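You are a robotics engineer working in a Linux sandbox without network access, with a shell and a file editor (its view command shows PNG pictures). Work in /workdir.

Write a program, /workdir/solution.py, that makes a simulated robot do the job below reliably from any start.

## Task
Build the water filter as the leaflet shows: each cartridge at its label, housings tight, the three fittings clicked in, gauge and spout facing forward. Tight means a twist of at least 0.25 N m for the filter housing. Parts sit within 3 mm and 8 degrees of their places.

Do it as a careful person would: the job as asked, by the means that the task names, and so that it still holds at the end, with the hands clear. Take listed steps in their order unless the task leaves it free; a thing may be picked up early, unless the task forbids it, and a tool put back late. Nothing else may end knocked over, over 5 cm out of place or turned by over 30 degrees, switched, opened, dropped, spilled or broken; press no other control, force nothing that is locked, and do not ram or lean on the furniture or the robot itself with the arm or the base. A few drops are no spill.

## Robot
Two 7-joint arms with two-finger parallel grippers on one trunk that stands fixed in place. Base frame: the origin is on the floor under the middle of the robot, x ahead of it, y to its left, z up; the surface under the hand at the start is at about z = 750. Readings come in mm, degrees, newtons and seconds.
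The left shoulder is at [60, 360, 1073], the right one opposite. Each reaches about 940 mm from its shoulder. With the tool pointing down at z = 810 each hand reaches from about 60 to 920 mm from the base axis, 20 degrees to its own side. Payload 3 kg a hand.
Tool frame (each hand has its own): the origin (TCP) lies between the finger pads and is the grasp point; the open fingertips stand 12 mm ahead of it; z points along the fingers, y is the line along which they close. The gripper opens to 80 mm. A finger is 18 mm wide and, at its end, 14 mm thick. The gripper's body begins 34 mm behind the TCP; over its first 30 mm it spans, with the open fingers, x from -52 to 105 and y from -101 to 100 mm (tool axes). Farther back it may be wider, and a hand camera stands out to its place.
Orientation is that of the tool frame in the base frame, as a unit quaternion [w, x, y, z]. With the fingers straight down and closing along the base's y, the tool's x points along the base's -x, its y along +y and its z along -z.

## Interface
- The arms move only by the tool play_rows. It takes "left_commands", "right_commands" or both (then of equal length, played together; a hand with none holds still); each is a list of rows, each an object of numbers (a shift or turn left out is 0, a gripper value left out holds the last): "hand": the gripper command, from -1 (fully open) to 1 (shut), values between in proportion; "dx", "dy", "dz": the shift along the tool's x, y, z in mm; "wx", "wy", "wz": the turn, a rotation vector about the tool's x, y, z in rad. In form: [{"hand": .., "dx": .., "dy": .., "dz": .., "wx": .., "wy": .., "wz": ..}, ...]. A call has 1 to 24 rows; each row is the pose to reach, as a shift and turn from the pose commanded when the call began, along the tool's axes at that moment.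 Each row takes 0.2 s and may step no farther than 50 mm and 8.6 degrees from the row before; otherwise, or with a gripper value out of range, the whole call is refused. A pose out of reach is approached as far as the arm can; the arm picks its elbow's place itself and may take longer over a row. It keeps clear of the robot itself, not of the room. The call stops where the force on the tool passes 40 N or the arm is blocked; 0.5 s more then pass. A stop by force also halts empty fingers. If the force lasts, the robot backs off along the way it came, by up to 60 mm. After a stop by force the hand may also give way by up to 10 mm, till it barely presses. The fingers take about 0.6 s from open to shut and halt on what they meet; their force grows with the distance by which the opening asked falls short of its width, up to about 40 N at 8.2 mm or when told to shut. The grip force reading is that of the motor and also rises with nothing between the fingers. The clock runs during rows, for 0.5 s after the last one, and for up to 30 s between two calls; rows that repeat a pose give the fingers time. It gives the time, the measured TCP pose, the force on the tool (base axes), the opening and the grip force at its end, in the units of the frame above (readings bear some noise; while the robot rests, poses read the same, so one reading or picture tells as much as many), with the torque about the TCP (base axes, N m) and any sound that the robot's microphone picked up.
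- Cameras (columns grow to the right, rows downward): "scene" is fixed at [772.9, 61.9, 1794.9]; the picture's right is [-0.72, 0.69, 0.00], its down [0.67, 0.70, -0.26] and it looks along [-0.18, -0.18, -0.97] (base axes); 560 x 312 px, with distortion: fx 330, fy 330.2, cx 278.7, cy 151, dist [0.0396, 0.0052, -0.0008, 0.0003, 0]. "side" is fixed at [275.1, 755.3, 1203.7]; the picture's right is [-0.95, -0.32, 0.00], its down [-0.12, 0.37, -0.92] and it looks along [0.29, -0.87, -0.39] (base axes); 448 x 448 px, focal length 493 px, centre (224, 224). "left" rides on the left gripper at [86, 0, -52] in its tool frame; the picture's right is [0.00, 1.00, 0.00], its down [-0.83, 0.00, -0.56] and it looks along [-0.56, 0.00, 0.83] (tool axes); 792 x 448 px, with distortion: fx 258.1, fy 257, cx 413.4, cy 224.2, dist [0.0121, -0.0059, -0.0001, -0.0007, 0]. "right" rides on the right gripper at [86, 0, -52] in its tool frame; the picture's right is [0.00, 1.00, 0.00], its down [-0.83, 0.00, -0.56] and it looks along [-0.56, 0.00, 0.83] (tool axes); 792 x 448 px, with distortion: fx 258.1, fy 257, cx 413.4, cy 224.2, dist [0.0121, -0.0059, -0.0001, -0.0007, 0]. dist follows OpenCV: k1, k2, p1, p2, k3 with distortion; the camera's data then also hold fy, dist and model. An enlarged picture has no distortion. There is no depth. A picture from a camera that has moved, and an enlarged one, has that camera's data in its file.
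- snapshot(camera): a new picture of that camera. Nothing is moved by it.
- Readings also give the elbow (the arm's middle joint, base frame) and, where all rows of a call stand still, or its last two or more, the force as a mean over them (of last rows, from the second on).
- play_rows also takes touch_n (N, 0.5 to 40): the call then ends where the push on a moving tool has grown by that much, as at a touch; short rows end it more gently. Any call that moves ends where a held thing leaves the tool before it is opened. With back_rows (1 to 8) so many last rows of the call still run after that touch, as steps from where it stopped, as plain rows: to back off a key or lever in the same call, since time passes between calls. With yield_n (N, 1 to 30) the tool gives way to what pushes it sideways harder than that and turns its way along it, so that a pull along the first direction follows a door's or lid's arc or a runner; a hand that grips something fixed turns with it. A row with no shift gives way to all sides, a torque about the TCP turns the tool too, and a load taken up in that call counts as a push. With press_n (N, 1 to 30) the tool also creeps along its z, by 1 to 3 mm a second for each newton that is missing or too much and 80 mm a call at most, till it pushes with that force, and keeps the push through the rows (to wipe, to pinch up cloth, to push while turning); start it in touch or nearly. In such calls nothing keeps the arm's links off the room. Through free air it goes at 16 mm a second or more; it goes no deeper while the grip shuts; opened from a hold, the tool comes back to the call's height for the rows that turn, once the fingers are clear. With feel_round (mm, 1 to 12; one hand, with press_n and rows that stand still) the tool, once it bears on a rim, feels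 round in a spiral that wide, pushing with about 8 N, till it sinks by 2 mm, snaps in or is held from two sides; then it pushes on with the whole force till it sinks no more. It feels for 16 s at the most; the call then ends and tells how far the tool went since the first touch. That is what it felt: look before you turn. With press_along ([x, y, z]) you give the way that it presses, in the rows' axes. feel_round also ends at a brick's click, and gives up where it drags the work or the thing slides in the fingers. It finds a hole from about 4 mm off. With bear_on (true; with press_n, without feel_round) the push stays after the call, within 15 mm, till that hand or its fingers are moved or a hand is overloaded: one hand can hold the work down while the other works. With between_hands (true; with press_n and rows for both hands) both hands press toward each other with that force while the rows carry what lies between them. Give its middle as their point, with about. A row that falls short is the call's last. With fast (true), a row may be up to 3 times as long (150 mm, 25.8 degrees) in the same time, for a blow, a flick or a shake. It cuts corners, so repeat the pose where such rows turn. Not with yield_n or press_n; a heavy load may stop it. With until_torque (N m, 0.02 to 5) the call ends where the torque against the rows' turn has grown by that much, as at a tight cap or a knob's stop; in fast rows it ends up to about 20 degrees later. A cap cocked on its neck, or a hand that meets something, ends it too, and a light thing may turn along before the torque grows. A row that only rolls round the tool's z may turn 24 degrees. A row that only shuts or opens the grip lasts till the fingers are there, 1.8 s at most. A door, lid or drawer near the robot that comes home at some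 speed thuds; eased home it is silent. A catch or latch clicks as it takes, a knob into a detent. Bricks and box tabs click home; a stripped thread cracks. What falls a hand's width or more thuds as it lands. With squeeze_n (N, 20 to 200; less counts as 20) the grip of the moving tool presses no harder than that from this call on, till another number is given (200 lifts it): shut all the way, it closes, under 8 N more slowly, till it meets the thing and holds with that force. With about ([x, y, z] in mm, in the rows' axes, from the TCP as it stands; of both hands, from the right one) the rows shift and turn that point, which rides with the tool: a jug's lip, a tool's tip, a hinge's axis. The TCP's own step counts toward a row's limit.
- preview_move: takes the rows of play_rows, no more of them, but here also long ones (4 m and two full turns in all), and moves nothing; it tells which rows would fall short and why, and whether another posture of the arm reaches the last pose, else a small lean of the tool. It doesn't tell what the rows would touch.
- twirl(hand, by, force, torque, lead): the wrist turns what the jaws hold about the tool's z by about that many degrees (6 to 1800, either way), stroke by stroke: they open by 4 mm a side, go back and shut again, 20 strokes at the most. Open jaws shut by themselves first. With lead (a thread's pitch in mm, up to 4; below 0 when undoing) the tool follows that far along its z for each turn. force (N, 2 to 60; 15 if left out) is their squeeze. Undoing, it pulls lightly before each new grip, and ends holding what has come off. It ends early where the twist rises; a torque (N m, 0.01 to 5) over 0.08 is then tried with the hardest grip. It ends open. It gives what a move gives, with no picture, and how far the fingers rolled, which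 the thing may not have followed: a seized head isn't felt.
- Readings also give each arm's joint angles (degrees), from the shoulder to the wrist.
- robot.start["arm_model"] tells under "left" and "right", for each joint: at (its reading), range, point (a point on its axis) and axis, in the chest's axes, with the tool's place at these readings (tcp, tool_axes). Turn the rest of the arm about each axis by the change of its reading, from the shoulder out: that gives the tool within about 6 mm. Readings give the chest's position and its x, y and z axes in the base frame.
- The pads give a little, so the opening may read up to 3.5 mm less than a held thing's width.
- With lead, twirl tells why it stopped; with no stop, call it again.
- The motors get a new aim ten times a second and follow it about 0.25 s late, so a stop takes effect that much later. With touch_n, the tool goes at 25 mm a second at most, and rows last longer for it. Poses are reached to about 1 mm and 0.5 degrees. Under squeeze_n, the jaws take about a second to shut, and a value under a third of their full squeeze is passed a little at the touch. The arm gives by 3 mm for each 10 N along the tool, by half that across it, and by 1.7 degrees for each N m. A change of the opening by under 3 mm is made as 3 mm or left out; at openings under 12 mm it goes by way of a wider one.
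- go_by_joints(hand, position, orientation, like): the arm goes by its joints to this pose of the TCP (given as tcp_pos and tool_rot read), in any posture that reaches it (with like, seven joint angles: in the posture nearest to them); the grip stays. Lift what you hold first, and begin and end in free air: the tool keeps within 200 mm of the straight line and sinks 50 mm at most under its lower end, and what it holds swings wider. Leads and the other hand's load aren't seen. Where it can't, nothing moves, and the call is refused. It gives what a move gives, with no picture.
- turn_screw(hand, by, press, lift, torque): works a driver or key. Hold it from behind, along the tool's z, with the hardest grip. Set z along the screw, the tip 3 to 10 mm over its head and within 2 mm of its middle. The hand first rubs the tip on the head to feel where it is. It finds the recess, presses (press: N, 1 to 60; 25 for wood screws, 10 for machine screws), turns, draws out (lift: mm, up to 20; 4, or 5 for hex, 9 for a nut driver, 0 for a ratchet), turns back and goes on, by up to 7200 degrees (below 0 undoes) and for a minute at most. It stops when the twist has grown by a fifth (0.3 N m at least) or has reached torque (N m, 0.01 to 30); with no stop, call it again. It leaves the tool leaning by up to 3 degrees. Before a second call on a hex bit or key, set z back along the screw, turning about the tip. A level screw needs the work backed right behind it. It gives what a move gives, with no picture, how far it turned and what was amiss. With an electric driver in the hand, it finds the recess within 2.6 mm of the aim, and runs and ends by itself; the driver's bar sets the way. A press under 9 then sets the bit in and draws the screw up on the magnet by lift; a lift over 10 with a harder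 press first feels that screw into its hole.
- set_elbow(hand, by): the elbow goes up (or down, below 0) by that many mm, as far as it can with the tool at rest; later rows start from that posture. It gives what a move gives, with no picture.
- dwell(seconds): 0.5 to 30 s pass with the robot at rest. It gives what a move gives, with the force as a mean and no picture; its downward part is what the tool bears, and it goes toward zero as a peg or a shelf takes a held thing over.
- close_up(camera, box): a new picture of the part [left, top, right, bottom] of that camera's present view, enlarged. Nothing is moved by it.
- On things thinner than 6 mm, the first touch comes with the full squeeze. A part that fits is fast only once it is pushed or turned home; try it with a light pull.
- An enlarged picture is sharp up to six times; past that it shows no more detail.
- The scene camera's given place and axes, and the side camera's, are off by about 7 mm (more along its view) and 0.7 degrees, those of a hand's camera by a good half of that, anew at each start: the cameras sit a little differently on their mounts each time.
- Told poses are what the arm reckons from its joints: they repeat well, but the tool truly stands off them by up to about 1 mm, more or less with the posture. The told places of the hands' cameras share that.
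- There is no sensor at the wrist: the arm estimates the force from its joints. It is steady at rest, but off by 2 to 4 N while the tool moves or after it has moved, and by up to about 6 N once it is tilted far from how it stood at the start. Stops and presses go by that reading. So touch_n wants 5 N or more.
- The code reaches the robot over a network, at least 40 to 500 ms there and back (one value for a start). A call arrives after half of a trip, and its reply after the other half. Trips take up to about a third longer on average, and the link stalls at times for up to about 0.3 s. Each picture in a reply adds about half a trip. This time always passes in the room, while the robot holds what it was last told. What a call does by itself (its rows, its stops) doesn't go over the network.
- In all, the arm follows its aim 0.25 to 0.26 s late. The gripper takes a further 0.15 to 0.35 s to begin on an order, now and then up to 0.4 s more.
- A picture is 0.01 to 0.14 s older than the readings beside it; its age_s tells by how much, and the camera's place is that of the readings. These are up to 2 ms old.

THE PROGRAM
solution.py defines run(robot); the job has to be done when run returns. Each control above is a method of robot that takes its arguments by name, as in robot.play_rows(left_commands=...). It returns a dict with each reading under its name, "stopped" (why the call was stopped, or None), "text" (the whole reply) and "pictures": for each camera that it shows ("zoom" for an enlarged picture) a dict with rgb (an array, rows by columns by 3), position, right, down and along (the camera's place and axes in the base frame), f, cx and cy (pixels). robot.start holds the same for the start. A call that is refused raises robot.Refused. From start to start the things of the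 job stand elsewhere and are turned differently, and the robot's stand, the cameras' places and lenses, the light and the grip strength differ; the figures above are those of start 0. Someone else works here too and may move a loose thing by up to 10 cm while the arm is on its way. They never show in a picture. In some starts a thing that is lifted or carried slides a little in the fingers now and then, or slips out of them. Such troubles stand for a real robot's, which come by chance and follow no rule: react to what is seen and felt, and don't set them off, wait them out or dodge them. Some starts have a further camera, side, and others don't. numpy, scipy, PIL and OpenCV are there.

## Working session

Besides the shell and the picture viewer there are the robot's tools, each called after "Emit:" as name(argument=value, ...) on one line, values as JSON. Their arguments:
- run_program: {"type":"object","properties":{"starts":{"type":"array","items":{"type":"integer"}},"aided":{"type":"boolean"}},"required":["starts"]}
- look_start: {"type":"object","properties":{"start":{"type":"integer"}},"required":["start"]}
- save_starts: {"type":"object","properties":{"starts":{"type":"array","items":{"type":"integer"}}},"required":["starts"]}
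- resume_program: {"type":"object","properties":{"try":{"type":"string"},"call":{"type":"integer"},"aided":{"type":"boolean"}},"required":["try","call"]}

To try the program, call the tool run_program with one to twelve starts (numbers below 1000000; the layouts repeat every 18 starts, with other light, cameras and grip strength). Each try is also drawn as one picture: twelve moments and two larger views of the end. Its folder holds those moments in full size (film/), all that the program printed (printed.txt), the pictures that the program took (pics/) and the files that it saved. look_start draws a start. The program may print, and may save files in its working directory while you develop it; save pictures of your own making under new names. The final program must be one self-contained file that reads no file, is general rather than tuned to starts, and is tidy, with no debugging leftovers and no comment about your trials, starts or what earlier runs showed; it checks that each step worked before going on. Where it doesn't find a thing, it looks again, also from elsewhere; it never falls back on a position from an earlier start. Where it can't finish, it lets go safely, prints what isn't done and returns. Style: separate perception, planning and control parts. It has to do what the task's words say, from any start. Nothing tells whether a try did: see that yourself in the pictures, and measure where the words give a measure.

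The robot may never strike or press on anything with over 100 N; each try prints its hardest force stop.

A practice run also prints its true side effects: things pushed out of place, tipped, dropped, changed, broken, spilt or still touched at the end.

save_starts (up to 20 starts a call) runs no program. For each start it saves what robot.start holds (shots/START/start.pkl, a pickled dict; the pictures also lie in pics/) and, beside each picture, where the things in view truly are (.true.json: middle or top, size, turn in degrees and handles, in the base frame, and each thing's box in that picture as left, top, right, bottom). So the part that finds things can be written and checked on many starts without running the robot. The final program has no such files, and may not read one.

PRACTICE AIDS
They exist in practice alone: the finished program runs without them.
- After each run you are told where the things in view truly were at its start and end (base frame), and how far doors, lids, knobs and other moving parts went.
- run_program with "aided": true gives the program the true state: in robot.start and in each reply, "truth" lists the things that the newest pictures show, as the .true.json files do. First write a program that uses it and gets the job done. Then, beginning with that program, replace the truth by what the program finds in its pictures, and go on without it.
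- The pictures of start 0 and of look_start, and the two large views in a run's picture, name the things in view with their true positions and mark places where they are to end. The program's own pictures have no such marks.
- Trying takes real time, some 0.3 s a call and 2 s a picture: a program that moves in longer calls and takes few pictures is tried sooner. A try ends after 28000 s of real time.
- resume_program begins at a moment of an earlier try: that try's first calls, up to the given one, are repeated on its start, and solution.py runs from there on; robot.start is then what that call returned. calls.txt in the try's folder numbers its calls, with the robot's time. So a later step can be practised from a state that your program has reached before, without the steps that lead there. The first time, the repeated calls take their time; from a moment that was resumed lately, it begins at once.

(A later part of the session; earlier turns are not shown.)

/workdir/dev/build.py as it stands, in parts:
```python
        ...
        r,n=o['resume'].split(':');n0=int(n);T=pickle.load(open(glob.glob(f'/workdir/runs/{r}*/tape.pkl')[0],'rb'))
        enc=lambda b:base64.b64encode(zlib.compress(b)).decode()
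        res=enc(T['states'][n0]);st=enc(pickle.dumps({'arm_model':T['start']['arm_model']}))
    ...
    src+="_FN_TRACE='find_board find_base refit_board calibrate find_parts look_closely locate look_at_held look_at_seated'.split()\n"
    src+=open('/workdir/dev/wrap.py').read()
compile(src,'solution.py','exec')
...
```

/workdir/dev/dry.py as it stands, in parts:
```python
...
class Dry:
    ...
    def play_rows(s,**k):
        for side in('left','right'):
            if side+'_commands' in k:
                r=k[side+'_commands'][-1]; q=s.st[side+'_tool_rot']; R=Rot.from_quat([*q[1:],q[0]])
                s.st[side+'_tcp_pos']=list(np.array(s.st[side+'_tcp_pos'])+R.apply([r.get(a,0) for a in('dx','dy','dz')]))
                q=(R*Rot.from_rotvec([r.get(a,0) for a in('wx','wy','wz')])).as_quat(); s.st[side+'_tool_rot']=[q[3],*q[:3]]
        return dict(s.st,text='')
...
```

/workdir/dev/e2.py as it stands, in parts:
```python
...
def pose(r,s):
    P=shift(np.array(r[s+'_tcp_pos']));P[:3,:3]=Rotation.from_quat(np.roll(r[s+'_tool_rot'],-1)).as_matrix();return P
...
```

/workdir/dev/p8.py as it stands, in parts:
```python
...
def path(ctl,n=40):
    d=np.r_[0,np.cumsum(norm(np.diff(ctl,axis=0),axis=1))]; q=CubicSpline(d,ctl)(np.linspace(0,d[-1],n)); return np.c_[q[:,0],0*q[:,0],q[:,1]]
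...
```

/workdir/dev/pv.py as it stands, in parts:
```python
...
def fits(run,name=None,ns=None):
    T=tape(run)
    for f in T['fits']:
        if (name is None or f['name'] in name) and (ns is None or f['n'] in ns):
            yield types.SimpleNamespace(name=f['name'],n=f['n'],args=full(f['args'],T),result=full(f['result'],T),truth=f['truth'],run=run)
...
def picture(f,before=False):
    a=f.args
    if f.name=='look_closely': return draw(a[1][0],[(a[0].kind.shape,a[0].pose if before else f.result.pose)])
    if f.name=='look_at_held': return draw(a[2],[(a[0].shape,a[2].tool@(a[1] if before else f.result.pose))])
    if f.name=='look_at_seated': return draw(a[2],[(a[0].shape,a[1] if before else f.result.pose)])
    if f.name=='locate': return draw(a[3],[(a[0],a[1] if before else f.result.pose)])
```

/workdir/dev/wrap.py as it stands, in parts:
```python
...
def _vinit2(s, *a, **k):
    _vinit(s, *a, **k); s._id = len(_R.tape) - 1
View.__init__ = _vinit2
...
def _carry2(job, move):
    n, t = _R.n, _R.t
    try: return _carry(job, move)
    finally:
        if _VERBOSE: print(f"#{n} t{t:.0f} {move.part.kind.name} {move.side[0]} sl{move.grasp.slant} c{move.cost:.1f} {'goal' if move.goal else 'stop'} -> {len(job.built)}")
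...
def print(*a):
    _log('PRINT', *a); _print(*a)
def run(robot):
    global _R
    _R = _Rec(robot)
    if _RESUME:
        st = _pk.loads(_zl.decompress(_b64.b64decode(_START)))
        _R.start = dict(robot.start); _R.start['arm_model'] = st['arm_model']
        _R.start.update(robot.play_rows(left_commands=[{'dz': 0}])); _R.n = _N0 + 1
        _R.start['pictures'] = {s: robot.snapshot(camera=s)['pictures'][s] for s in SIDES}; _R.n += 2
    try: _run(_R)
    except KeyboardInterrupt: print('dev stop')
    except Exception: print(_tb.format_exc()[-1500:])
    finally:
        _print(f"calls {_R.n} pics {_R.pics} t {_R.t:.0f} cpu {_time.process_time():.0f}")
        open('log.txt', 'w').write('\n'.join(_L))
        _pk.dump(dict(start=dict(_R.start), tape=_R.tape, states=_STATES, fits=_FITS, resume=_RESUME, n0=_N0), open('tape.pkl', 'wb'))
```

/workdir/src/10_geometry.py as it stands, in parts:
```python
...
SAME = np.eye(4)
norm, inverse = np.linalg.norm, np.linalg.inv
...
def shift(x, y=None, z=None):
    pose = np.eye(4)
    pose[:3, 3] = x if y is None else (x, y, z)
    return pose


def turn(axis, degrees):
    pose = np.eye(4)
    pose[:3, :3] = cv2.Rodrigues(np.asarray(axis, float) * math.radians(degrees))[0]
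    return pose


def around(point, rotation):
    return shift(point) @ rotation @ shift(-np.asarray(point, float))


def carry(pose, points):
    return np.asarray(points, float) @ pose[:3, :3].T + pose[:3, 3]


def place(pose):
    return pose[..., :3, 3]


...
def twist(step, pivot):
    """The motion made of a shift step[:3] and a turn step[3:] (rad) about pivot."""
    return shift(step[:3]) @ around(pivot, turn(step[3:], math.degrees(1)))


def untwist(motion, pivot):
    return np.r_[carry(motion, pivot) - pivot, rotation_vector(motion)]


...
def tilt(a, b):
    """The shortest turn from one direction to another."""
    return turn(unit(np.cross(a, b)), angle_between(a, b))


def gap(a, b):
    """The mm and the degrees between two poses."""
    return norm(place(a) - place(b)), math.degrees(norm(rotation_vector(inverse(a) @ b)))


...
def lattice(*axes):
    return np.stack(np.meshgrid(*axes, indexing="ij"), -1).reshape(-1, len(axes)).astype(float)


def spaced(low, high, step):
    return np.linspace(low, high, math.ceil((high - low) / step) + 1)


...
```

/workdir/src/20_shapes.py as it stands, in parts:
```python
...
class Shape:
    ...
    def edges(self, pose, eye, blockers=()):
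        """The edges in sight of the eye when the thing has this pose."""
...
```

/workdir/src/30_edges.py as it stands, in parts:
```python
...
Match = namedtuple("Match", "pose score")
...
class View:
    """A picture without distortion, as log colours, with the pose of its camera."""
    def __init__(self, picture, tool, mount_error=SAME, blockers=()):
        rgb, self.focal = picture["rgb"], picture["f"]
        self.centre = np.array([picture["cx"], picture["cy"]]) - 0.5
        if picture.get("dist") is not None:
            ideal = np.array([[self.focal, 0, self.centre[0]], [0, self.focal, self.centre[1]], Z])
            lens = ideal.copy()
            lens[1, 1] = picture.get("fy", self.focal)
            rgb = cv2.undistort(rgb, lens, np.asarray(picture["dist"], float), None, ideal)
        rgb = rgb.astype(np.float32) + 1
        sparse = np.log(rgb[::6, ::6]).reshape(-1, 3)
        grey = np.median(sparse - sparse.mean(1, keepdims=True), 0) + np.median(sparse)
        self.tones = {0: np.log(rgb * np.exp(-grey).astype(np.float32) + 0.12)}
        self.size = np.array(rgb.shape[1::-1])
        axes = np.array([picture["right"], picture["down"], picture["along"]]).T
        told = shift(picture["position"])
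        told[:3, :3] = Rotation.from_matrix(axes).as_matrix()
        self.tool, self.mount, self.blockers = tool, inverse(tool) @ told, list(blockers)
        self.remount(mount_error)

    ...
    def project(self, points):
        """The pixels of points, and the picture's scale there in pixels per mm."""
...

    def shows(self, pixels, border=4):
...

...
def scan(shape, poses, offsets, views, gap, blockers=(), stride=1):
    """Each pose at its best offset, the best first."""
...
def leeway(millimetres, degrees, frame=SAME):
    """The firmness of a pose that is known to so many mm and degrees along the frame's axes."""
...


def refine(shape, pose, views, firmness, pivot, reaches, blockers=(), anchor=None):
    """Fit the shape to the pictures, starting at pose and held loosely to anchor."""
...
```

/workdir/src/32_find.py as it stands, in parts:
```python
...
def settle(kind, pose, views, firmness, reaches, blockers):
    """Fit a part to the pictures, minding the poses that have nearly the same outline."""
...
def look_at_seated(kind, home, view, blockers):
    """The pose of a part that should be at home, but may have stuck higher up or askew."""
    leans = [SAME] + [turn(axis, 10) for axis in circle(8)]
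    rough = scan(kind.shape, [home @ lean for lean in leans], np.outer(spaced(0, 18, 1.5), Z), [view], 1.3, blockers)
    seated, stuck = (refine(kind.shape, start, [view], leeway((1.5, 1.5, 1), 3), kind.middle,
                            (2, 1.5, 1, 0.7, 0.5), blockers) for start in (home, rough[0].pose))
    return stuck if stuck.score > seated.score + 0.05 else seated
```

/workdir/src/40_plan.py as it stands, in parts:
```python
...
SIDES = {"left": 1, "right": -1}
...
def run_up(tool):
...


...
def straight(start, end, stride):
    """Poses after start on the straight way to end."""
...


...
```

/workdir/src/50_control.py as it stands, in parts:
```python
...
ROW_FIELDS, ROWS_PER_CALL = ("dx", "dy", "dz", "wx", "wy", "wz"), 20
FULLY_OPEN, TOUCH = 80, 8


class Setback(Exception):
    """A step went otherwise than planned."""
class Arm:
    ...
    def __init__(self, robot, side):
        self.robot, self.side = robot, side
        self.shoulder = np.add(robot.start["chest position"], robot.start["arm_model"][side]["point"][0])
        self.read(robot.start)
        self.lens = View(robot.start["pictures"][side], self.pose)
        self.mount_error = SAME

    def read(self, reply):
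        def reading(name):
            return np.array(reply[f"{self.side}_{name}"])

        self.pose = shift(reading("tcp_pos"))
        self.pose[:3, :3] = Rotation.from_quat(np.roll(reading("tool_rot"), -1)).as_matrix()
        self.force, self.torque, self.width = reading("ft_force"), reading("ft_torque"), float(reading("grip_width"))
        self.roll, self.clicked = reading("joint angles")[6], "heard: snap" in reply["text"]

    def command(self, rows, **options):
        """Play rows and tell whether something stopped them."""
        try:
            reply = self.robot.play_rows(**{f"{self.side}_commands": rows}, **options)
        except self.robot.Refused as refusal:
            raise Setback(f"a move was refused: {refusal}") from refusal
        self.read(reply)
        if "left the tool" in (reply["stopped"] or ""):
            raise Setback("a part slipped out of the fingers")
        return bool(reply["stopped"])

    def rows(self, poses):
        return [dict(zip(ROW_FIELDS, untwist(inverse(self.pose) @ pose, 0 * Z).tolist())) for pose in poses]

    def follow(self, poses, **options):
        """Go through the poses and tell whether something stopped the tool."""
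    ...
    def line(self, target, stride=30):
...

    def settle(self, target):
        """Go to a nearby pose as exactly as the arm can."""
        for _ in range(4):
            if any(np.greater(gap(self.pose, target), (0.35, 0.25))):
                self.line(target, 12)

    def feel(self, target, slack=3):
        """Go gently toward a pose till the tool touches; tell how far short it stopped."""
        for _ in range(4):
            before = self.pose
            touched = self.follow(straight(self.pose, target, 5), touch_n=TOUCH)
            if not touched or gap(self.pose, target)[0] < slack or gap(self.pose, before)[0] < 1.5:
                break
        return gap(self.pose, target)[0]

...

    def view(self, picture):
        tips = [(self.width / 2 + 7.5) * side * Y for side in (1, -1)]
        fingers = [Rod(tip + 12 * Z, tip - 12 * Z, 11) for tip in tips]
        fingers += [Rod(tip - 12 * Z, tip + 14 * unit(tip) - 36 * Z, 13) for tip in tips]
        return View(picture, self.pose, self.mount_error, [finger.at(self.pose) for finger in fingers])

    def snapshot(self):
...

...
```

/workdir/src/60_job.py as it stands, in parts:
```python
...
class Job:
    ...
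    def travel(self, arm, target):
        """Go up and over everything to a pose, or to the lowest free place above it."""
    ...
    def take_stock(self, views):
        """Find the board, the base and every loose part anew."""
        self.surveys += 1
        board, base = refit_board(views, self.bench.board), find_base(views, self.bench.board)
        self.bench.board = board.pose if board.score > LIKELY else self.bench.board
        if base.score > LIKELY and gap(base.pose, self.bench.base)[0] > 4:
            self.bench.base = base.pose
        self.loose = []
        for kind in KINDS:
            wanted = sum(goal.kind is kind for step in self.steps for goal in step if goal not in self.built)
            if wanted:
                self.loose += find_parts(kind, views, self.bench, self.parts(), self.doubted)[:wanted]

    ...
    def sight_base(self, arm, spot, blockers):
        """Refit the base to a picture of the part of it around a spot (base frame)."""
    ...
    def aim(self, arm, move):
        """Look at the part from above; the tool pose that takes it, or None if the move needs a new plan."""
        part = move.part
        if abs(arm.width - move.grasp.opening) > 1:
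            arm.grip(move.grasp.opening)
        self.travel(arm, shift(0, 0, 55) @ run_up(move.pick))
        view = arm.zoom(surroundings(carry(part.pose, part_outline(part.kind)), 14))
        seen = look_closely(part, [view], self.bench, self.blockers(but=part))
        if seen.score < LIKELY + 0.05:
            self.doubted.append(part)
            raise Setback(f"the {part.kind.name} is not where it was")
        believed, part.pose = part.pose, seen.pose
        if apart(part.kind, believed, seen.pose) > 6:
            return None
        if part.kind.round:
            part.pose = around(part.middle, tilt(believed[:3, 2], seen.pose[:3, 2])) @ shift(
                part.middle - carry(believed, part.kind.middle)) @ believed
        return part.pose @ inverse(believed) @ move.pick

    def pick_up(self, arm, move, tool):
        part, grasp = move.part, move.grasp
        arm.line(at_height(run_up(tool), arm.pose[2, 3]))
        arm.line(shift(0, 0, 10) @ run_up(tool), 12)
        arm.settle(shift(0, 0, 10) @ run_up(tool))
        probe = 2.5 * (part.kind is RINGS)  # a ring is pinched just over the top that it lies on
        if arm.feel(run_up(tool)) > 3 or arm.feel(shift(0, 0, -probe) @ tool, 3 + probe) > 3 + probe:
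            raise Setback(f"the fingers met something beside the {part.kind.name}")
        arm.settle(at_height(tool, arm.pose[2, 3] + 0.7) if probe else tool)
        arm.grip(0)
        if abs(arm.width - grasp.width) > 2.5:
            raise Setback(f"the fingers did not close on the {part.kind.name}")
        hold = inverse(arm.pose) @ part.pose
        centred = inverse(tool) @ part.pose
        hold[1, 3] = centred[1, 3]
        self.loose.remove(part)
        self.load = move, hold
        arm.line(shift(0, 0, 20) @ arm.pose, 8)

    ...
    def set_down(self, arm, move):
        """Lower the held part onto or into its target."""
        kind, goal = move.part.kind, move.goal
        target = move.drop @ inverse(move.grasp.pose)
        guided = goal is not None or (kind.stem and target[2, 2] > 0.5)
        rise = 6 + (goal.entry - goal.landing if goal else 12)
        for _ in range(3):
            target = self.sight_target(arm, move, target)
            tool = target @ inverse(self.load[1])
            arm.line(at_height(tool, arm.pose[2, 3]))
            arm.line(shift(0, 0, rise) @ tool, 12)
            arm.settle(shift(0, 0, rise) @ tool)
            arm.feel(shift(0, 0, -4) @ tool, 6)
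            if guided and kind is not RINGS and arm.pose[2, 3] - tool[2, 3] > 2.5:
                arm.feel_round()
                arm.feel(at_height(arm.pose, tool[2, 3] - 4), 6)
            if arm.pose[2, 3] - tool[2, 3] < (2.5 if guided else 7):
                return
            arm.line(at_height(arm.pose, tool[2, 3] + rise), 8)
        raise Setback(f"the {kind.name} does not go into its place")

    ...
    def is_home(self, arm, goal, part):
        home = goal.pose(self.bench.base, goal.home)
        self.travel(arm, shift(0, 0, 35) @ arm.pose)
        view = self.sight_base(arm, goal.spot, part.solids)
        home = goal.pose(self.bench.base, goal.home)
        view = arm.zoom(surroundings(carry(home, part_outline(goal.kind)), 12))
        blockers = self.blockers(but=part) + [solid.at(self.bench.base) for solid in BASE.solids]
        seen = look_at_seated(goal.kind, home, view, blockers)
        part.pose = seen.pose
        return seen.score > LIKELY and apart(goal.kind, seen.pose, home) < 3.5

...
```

View /workdir/pics/a.png

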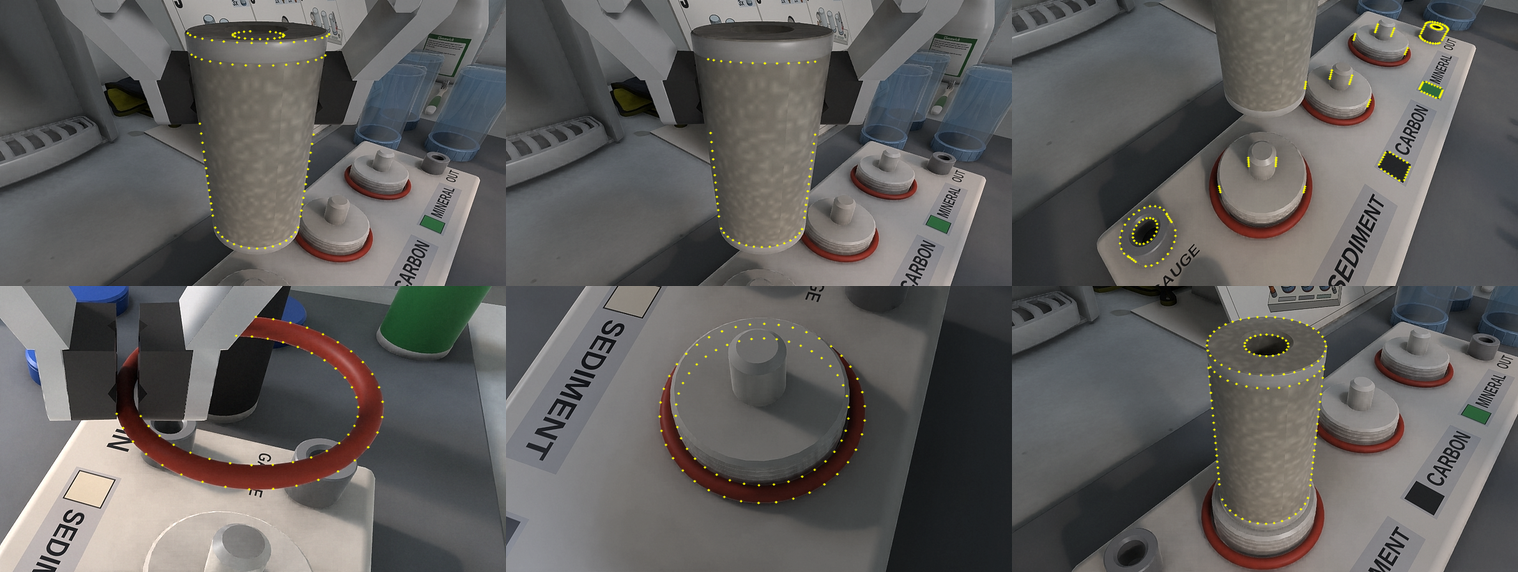

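```bash
cd /workdir && cat > dev/ed.py <<'EOF'
def ed(f,*pairs):
    p='/workdir/src/'+f;s=open(p).read()
    for a,b in zip(pairs[::2],pairs[1::2]):
        assert s.count(a)==1,(f,s.count(a),a[:80]);s=s.replace(a,b)
    open(p,'w').write(s)
def fn(f,name,new):
    """replace a def (function or method) by name"""
    import re
    p='/workdir/src/'+f;s=open(p).read()
    m=list(re.finditer(rf'^( *)def {name}\(',s,re.M));assert len(m)==1,(name,len(m));m=m[0]
    e=re.search(rf'\n+(?= {{0,{len(m[1])}}}[^ \n)])|\n*\Z',s[m.end():])
    open(p,'w').write(s[:m.start()]+new.strip('\n')+s[m.end()+e.start():] if new else s[:m.start()]+s[m.end()+e.end():])
EOF
cd dev && python - <<'EOF'
from ed import *
C='50_control.py'
ed(C,'FULLY_OPEN, TOUCH = 80, 8\n','FULLY_OPEN, TOUCH = 80, 8\nCAMERA_SPOT = np.array([86.3, 0, -52.4])  # in the tool frame\nSERVO_PLAY = np.r_[[0.6] * 3, [0.005] * 3]  # how far a free tool stands off its command\n',
'''        self.read(robot.start)
        self.lens = View(robot.start["pictures"][side], self.pose)
        self.mount_error = SAME
''','''        self.mount_error, self.reading_errors = SAME, []
        self.read(robot.start)
        self.lens = self.view(robot.start["pictures"][side])
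        self.commanded = self.pose
''','''        self.pose = shift(reading("tcp_pos"))
''','''        self.reading = reading("tcp_pos")
        self.pose = shift(self.reading - np.median(self.reading_errors or [0], 0))
''','''        self.read(reply)
        if "left''','''        self.read(reply)
        # Rows count from the commanded pose, which is followed here as far as the readings agree.
        asked = self.commanded @ twist(np.array([rows[-1].get(name, 0.0) for name in ROW_FIELDS]), 0 * Z)
        play = np.clip(0.7 * untwist(inverse(self.pose) @ asked, 0 * Z), -SERVO_PLAY, SERVO_PLAY)
        self.commanded = self.pose if reply["stopped"] else self.pose @ twist(play, 0 * Z)
        if "left''',
'untwist(inverse(self.pose) @ pose, 0 * Z).tolist())) for pose in poses]','untwist(inverse(self.commanded) @ pose, 0 * Z).tolist())) for pose in poses]',
'''        for _ in range(4):
            if any(np.greater(gap(self.pose, target), (0.35, 0.25))):
                self.line(target, 12)
''','''        for _ in range(3):
            if any(np.greater(gap(self.commanded, target), (0.5, 0.3))):
                self.line(target, 12)
''','''            before = self.pose
            touched = self.follow(straight(self.pose, target, 5), touch_n=TOUCH)
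''','''            before, path = self.pose, straight(self.pose, target, 1.5)
            touched = self.follow(path[2:-5:3] + path[-5:], touch_n=TOUCH)
''','''    def view(self, picture):
''','''    def view(self, picture):
        """Prepare a picture; the place of its camera also tells the TCP better than its own reading."""
        self.pose = shift(picture["position"] - carry(self.pose, CAMERA_SPOT)) @ self.pose
        self.reading_errors.append(self.reading - place(self.pose))
''')
fn('32_find.py','look_at_held','''
def likeliest(shape, fits, view, blockers=()):
    """The fit that the most edges bear out; the first is the expected one and gets a head start."""
    counts = [view.shows(view.project(shape.edges(fit.pose, view.eye, [*blockers, *view.blockers]).points)[0]).sum()
              for fit in fits]
    merits = [fit.score * count / max(*counts, 1) for fit, count in zip(fits, counts)]
    merits[0] += 0.05
    return fits[np.argmax(merits)]


def look_at_held(kind, hold, view):
    """A held part's pose in the tool frame; it may have slid or swung between the pads."""
    tool = view.tool
    swings = [tool @ turn(Y, angle) @ hold for angle in (0, -8, 8, -16, 16)]
    slides = lattice(spaced(-9, 9, 1.5), [0], spaced(-6, 15, 1.5)) @ tool[:3, :3].T
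    firmness = leeway((1, 0.25, 1), (0.6, 2, 1 if kind.round else 0.6), tool)
    starts = [tool @ hold] + [rough.pose for rough in scan(kind.shape, swings, slides, [view], 1.3)[:3]]
    best = likeliest(kind.shape, [refine(kind.shape, start, [view], firmness, place(inverse(hold)),
                                         (1.5, 1, 0.7, 0.5, 0.4)) for start in starts], view)
    return Match(inverse(tool) @ best.pose, best.score)
''')
ed('32_find.py','''    seated, stuck = (refine(kind.shape, start, [view], leeway((1.5, 1.5, 1), 3), kind.middle,
                            (2, 1.5, 1, 0.7, 0.5), blockers) for start in (home, rough[0].pose))
    return stuck if stuck.score > seated.score + 0.05 else seated
''','''    fits = [refine(kind.shape, start, [view], leeway((1.5, 1.5, 1), 3), kind.middle, (2, 1.5, 1, 0.7, 0.5), blockers)
            for start in (home, rough[0].pose)]
    return likeliest(kind.shape, fits, view, blockers)
''')
J='60_job.py'
ed(J,'''        hold = inverse(arm.pose) @ part.pose
        centred = inverse(tool) @ part.pose
        hold[1, 3] = centred[1, 3]
''','''        hold = inverse(arm.pose) @ tool @ inverse(grasp.pose)
        hold[1, 3] = inverse(grasp.pose)[1, 3]  # the fingers centre what they close on
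''','''        if part.kind.round:
            part.pose = around(part.middle, tilt(believed[:3, 2], seen.pose[:3, 2])) @ shift(
                part.middle - carry(believed, part.kind.middle)) @ believed
        return part.pose @ inverse(believed) @ move.pick
''','''        if part.kind.round:
            slide = shift(part.middle - carry(believed, part.kind.middle))
            return around(part.middle, tilt(believed[:3, 2], seen.pose[:3, 2])) @ slide @ move.pick
        return seen.pose @ inverse(believed) @ move.pick
''','''        home = goal.pose(self.bench.base, goal.home)
        self.travel(arm, shift(0, 0, 35) @ arm.pose)
        view = self.sight_base(arm, goal.spot, part.solids)
''','''        self.travel(arm, shift(0, 0, 35) @ arm.pose)
        self.sight_base(arm, goal.spot, part.solids)
''','''        self.bench.base = base.pose
        return view
''','''        self.bench.base = base.pose
''','''        arm.line(shift(0, 0, 10) @ run_up(tool), 12)
        arm.settle(shift(0, 0, 10) @ run_up(tool))
''','''        arm.settle(shift(0, 0, 10) @ run_up(tool))
''','''            arm.line(shift(0, 0, rise) @ tool, 12)
''','')
ed('30_edges.py','''        self.centre = np.array''','''        self.centre = np.array''')
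s=open('/workdir/dev/wrap.py').read()
s=s.replace("s._id = len(_R.tape) - 1","s._id = len(_R.tape) - 1")
s=s.replace("""        _R.start.update(robot.play_rows(left_commands=[{'dz': 0}])); _R.n = _N0 + 1
        _R.start['pictures'] = {s: robot.snapshot(camera=s)['pictures'][s] for s in SIDES}; _R.n += 2""","""        _R.start.update(robot.play_rows(left_commands=[{'dz': 0}])); _R.n = _N0 + 1
        _R.start['pictures'] = {s: robot.snapshot(camera=s)['pictures'][s] for s in SIDES}; _R.n += 2; _R.t = _R.start['t']""")
open('/workdir/dev/wrap.py','w').write(s)
EOF
python - <<'EOF'
import sys;sys.path.insert(0,'/workdir/dev')
from pv import *
for f in fits('019',['look_at_held']):
    r=look_at_held(*f.args); print(f.n,f.args[0].name,gap(r.pose,f.args[1]),r.score)
EOF
cd .. && python dev/build.py resume=019:189
```

```text
58 ring (np.float64(3.1929985485460093), 1.986322296929122) 0.9055999629988517
111 ring (np.float64(2.3436658417382024), 2.1489615765464163) 0.8304412766524348
149 ring (np.float64(1.9875329501984131), 1.1442699957341615) 0.8618397052351932
212 sediment (np.float64(1.5352654823745728), 1.965391240262688) 0.5005932559516563Traceback (most recent call last):
  File "/workdir/dev/build.py", line 10, in <module>
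    res=enc(T['states'][n0]);st=enc(pickle.dumps({'arm_model':T['start']['arm_model']}))
            ~~~~~~~~~~~^^^^
KeyError: 189
```

Emit:
resume_program(try="019_start1", call=189, aided=true)

```text
start 1: the program ran to its end; ended at 233 s after 0 calls; force stops 1, the hardest at 40 N; side effects: none; picture: runs/020_start1/film.png
truly, at the start (base frame, mm): sealing ring middle [495.0, 0.0, 765.0], turned -90.0 degrees; sediment cartridge middle [840.0, 94.0, 788.0], turned -134.0 degrees; end cap middle [640.0, 207.0, 761.0], turned 28.0 degrees; sealing ring middle [495.0, -85.0, 765.0], turned -90.0 degrees; carbon cartridge middle [630.0, 130.0, 793.0], turned -90.0 degrees; end cap middle [530.0, 201.0, 761.0], turned 41.0 degrees; sealing ring middle [495.0, -170.0, 765.0], turned -90.0 degrees; mineral cartridge middle [726.0, 221.0, 793.0], turned 45.0 degrees; end cap middle [545.0, 130.0, 761.0], turned -90.0 degrees; filter housing middle [700.0, -300.0, 802.0], turned -90.0 degrees; filter housing middle [700.0, -385.0, 802.0], turned -90.0 degrees; filter housing middle [620.0, -342.0, 802.0], turned -90.0 degrees; hose connector middle [442.0, 109.0, 763.0], turned -84.0 degrees; pressure gauge middle [455.0, 192.0, 763.0], turned -96.0 degrees; spout middle [493.0, -320.0, 815.0], turned -90.0 degrees; filter base middle [641.0, -85.0, 783.0], turned -90.0 degrees
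truly, at the end (base frame, mm): sealing ring middle [657.0, 1.0, 783.0], turned 60.0 degrees; sediment cartridge middle [840.0, 94.0, 788.0], turned -134.0 degrees; end cap middle [640.0, 207.0, 761.0], turned 28.0 degrees; sealing ring middle [657.0, -85.0, 783.0], turned 137.0 degrees; carbon cartridge middle [630.0, 130.0, 793.0], turned -90.0 degrees; end cap middle [530.0, 201.0, 761.0], turned 41.0 degrees; sealing ring middle [656.0, -170.0, 783.0], turned 109.0 degrees; mineral cartridge middle [726.0, 221.0, 793.0], turned 45.0 degrees; end cap middle [545.0, 130.0, 761.0], turned -90.0 degrees; filter housing middle [700.0, -300.0, 802.0], turned -90.0 degrees; filter housing middle [700.0, -385.0, 802.0], turned -90.0 degrees; filter housing middle [620.0, -342.0, 802.0], turned -90.0 degrees; hose connector middle [442.0, 109.0, 763.0], turned -84.0 degrees; pressure gauge middle [455.0, 192.0, 763.0], turned -96.0 degrees; spout middle [493.0, -320.0, 815.0], turned -90.0 degrees; filter base middle [642.0, -85.0, 783.0], turned -90.0 degrees
truly, parts that move: red hot water paddle turns from 0 (shut) to 20 (open) degrees: -0 at the start, -0 to -0 on the way, -0 at the end; spray bottle trigger turns from 0 (shut) to 20 (open) degrees: -0 at the start, -0 to -0 on the way, -0 at the end
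Traceback (most recent call last):
  File "solution.py", line 1796, in run
    try: _run(_R)
         ~~~~^^^^
  File "solution.py", line 1659, in run
    job = Job(robot)
  File "solution.py", line 1296, in __init__
    self.arms = {side: Arm(robot, side) for side in SIDES}
                       ~~~^^^^^^^^^^^^^
  File "solution.py", line 1163, in __init__
    self.lens = View(robot.start["pictures"][side], self.pose)
                     ~~~~~~~~~~~~~~~~~~~~~~~^^^^^^
KeyError: 'left'

calls 0 pics 0 t 0 cpu 1
```

```bash
cd /workdir && sed -i "s/        enc=lambda b/        n0=max(k for k in T['states'] if k<=n0);print('resume at',n0)\n        enc=lambda b/" dev/build.py && sed -i 's/n, t = _R.n, _R.t/n, t = max(_STATES), _R.t/' dev/wrap.py && python dev/build.py resume=019:189
```

```text
resume at 171
```

Emit:
resume_program(try="019_start1", call=171, aided=true)

```text
start 1: the program ran to its end; ended at 4285 s after 2088 calls; force stops 1, the hardest at 40 N; side effects: none; picture: runs/021_start1/film.png
truly, at the start (base frame, mm): sealing ring middle [495.0, 0.0, 765.0], turned -90.0 degrees; sediment cartridge middle [840.0, 94.0, 788.0], turned -134.0 degrees; end cap middle [640.0, 207.0, 761.0], turned 28.0 degrees; sealing ring middle [495.0, -85.0, 765.0], turned -90.0 degrees; carbon cartridge middle [630.0, 130.0, 793.0], turned -90.0 degrees; end cap middle [530.0, 201.0, 761.0], turned 41.0 degrees; sealing ring middle [495.0, -170.0, 765.0], turned -90.0 degrees; mineral cartridge middle [726.0, 221.0, 793.0], turned 45.0 degrees; end cap middle [545.0, 130.0, 761.0], turned -90.0 degrees; filter housing middle [700.0, -300.0, 802.0], turned -90.0 degrees; filter housing middle [700.0, -385.0, 802.0], turned -90.0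 degrees; filter housing middle [620.0, -342.0, 802.0], turned -90.0 degrees; hose connector middle [442.0, 109.0, 763.0], turned -84.0 degrees; pressure gauge middle [455.0, 192.0, 763.0], turned -96.0 degrees; spout middle [493.0, -320.0, 815.0], turned -90.0 degrees; filter base middle [641.0, -85.0, 783.0], turned -90.0 degrees
truly, at the end (base frame, mm): sealing ring middle [662.0, 4.0, 783.0], turned 67.0 degrees; sediment cartridge middle [662.0, 4.0, 833.0], turned -145.0 degrees; end cap middle [661.0, 4.0, 868.0], turned -13.0 degrees; sealing ring middle [662.0, -81.0, 783.0], turned 137.0 degrees; carbon cartridge middle [662.0, -81.0, 833.0], turned -141.0 degrees; end cap middle [661.0, -166.0, 868.0], turned 142.0 degrees; sealing ring middle [662.0, -166.0, 783.0], turned 108.0 degrees; mineral cartridge middle [662.0, -166.0, 833.0], turned -144.0 degrees; end cap middle [662.0, -82.0, 868.0], turned -81.0 degrees; filter housing middle [662.0, 3.0, 833.0], turned -5.0 degrees; filter housing middle [690.0, -386.0, 802.0], turned -90.0 degrees; filter housing middle [570.0, -332.0, 802.0], turned -85.0 degrees; hose connector middle [445.0, 109.0, 763.0], turned -84.0 degrees; pressure gauge middle [457.0, 192.0, 763.0], turned -96.0 degrees; spout middle [495.0, -320.0, 815.0], turned -90.0 degrees; spray bottle trigger middle [681.0, -707.0, 975.0], turned to -0.0 degrees (shut 0.0, open 20.0)
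truly, parts that move: red hot water paddle turns from 0 (shut) to 20 (open) degrees: -0 at the start, -0 to -0 on the way, -0 at the end; spray bottle trigger turns from 0 (shut) to 20 (open) degrees: -0 at the start, -0 to -0 on the way, -0 at the end
 6
#270 t338 cap l sl0 c1.3 goal -> 7
#299 t373 cap l sl0 c0.8 goal -> 8
#327 t404 cap l sl12 c4.3 goal -> 9
Looking again: no housing lies where a hand can take it.
#392 t465 housing r sl0 c1.6 goal -> 9
Looking again: the housing does not get tight.
#921 t1116 housing r sl0 c1.7 goal -> 9
Looking again: the housing does not go into its place.
#981 t1256 housing r sl0 c1.7 goal -> 9
Looking again: the housing does not go into its place.
#1042 t1394 housing r sl0 c1.7 goal -> 9
Looking again: the housing does not go into its place.
#1101 t1533 housing r sl0 c1.7 goal -> 9
Looking again: the housing does not go into its place.
#1161 t1677 housing r sl0 c1.7 goal -> 9
Looking again: the housing does not go into its place.
#1222 t1818 housing r sl0 c1.7 goal -> 9
Looking again: the housing does not go into its place.
#1281 t1958 housing r sl0 c1.7 goal -> 9
Looking again: the housing does not go into its place.
#1340 t2098 housing r sl0 c1.7 goal -> 9
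Looking again: the housing does not go into its place.
#1400 t2242 housing r sl0 c1.8 goal -> 9
Looking again: the housing does not go into its place.
#1460 t2388 housing r sl0 c1.7 goal -> 9
Looking again: the housing does not go into its place.
#1523 t2531 housing r sl0 c1.7 goal -> 9
Looking again: the housing does not go into its place.
#1585 t2672 housing r sl0 c1.8 goal -> 9
Looking again: the housing does not go into its place.
#1645 t2812 housing r sl0 c1.7 goal -> 9
Looking again: the housing does not go into its place.
#1707 t2953 housing r sl0 c1.7 goal -> 9
Looking again: the housing does not go into its place.
#1769 t3093 housing r sl0 c1.8 goal -> 9
Looking again: the housing does not go into its place.
#1829 t3234 housing r sl0 c1.8 goal -> 9
Looking again: the housing does not go into its place.
#1888 t3375 housing r sl0 c1.8 goal -> 9
Looking again: the housing does not go into its place.
#1950 t3523 housing r sl0 c1.8 goal -> 9
Looking again: the housing does not go into its place.
#2011 t3671 housing r sl0 c1.8 goal -> 9
Looking again: the housing does not go into its place.
#2073 t3823 housing r sl0 c1.8 goal -> 9
Looking again: the housing does not go into its place.
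#2136 t3974 housing r sl0 c1.8 goal -> 9
Looking again: the housing does not go into its place.
#2197 t4117 housing r sl0 c1.8 goal -> 9
Looking again: the housing does not go into its place.
Stopping: a step failed again and again. Not done: housing, housing, housing, gauge, connector, spout.
calls 2259 pics 308 t 4285 cpu 570
```

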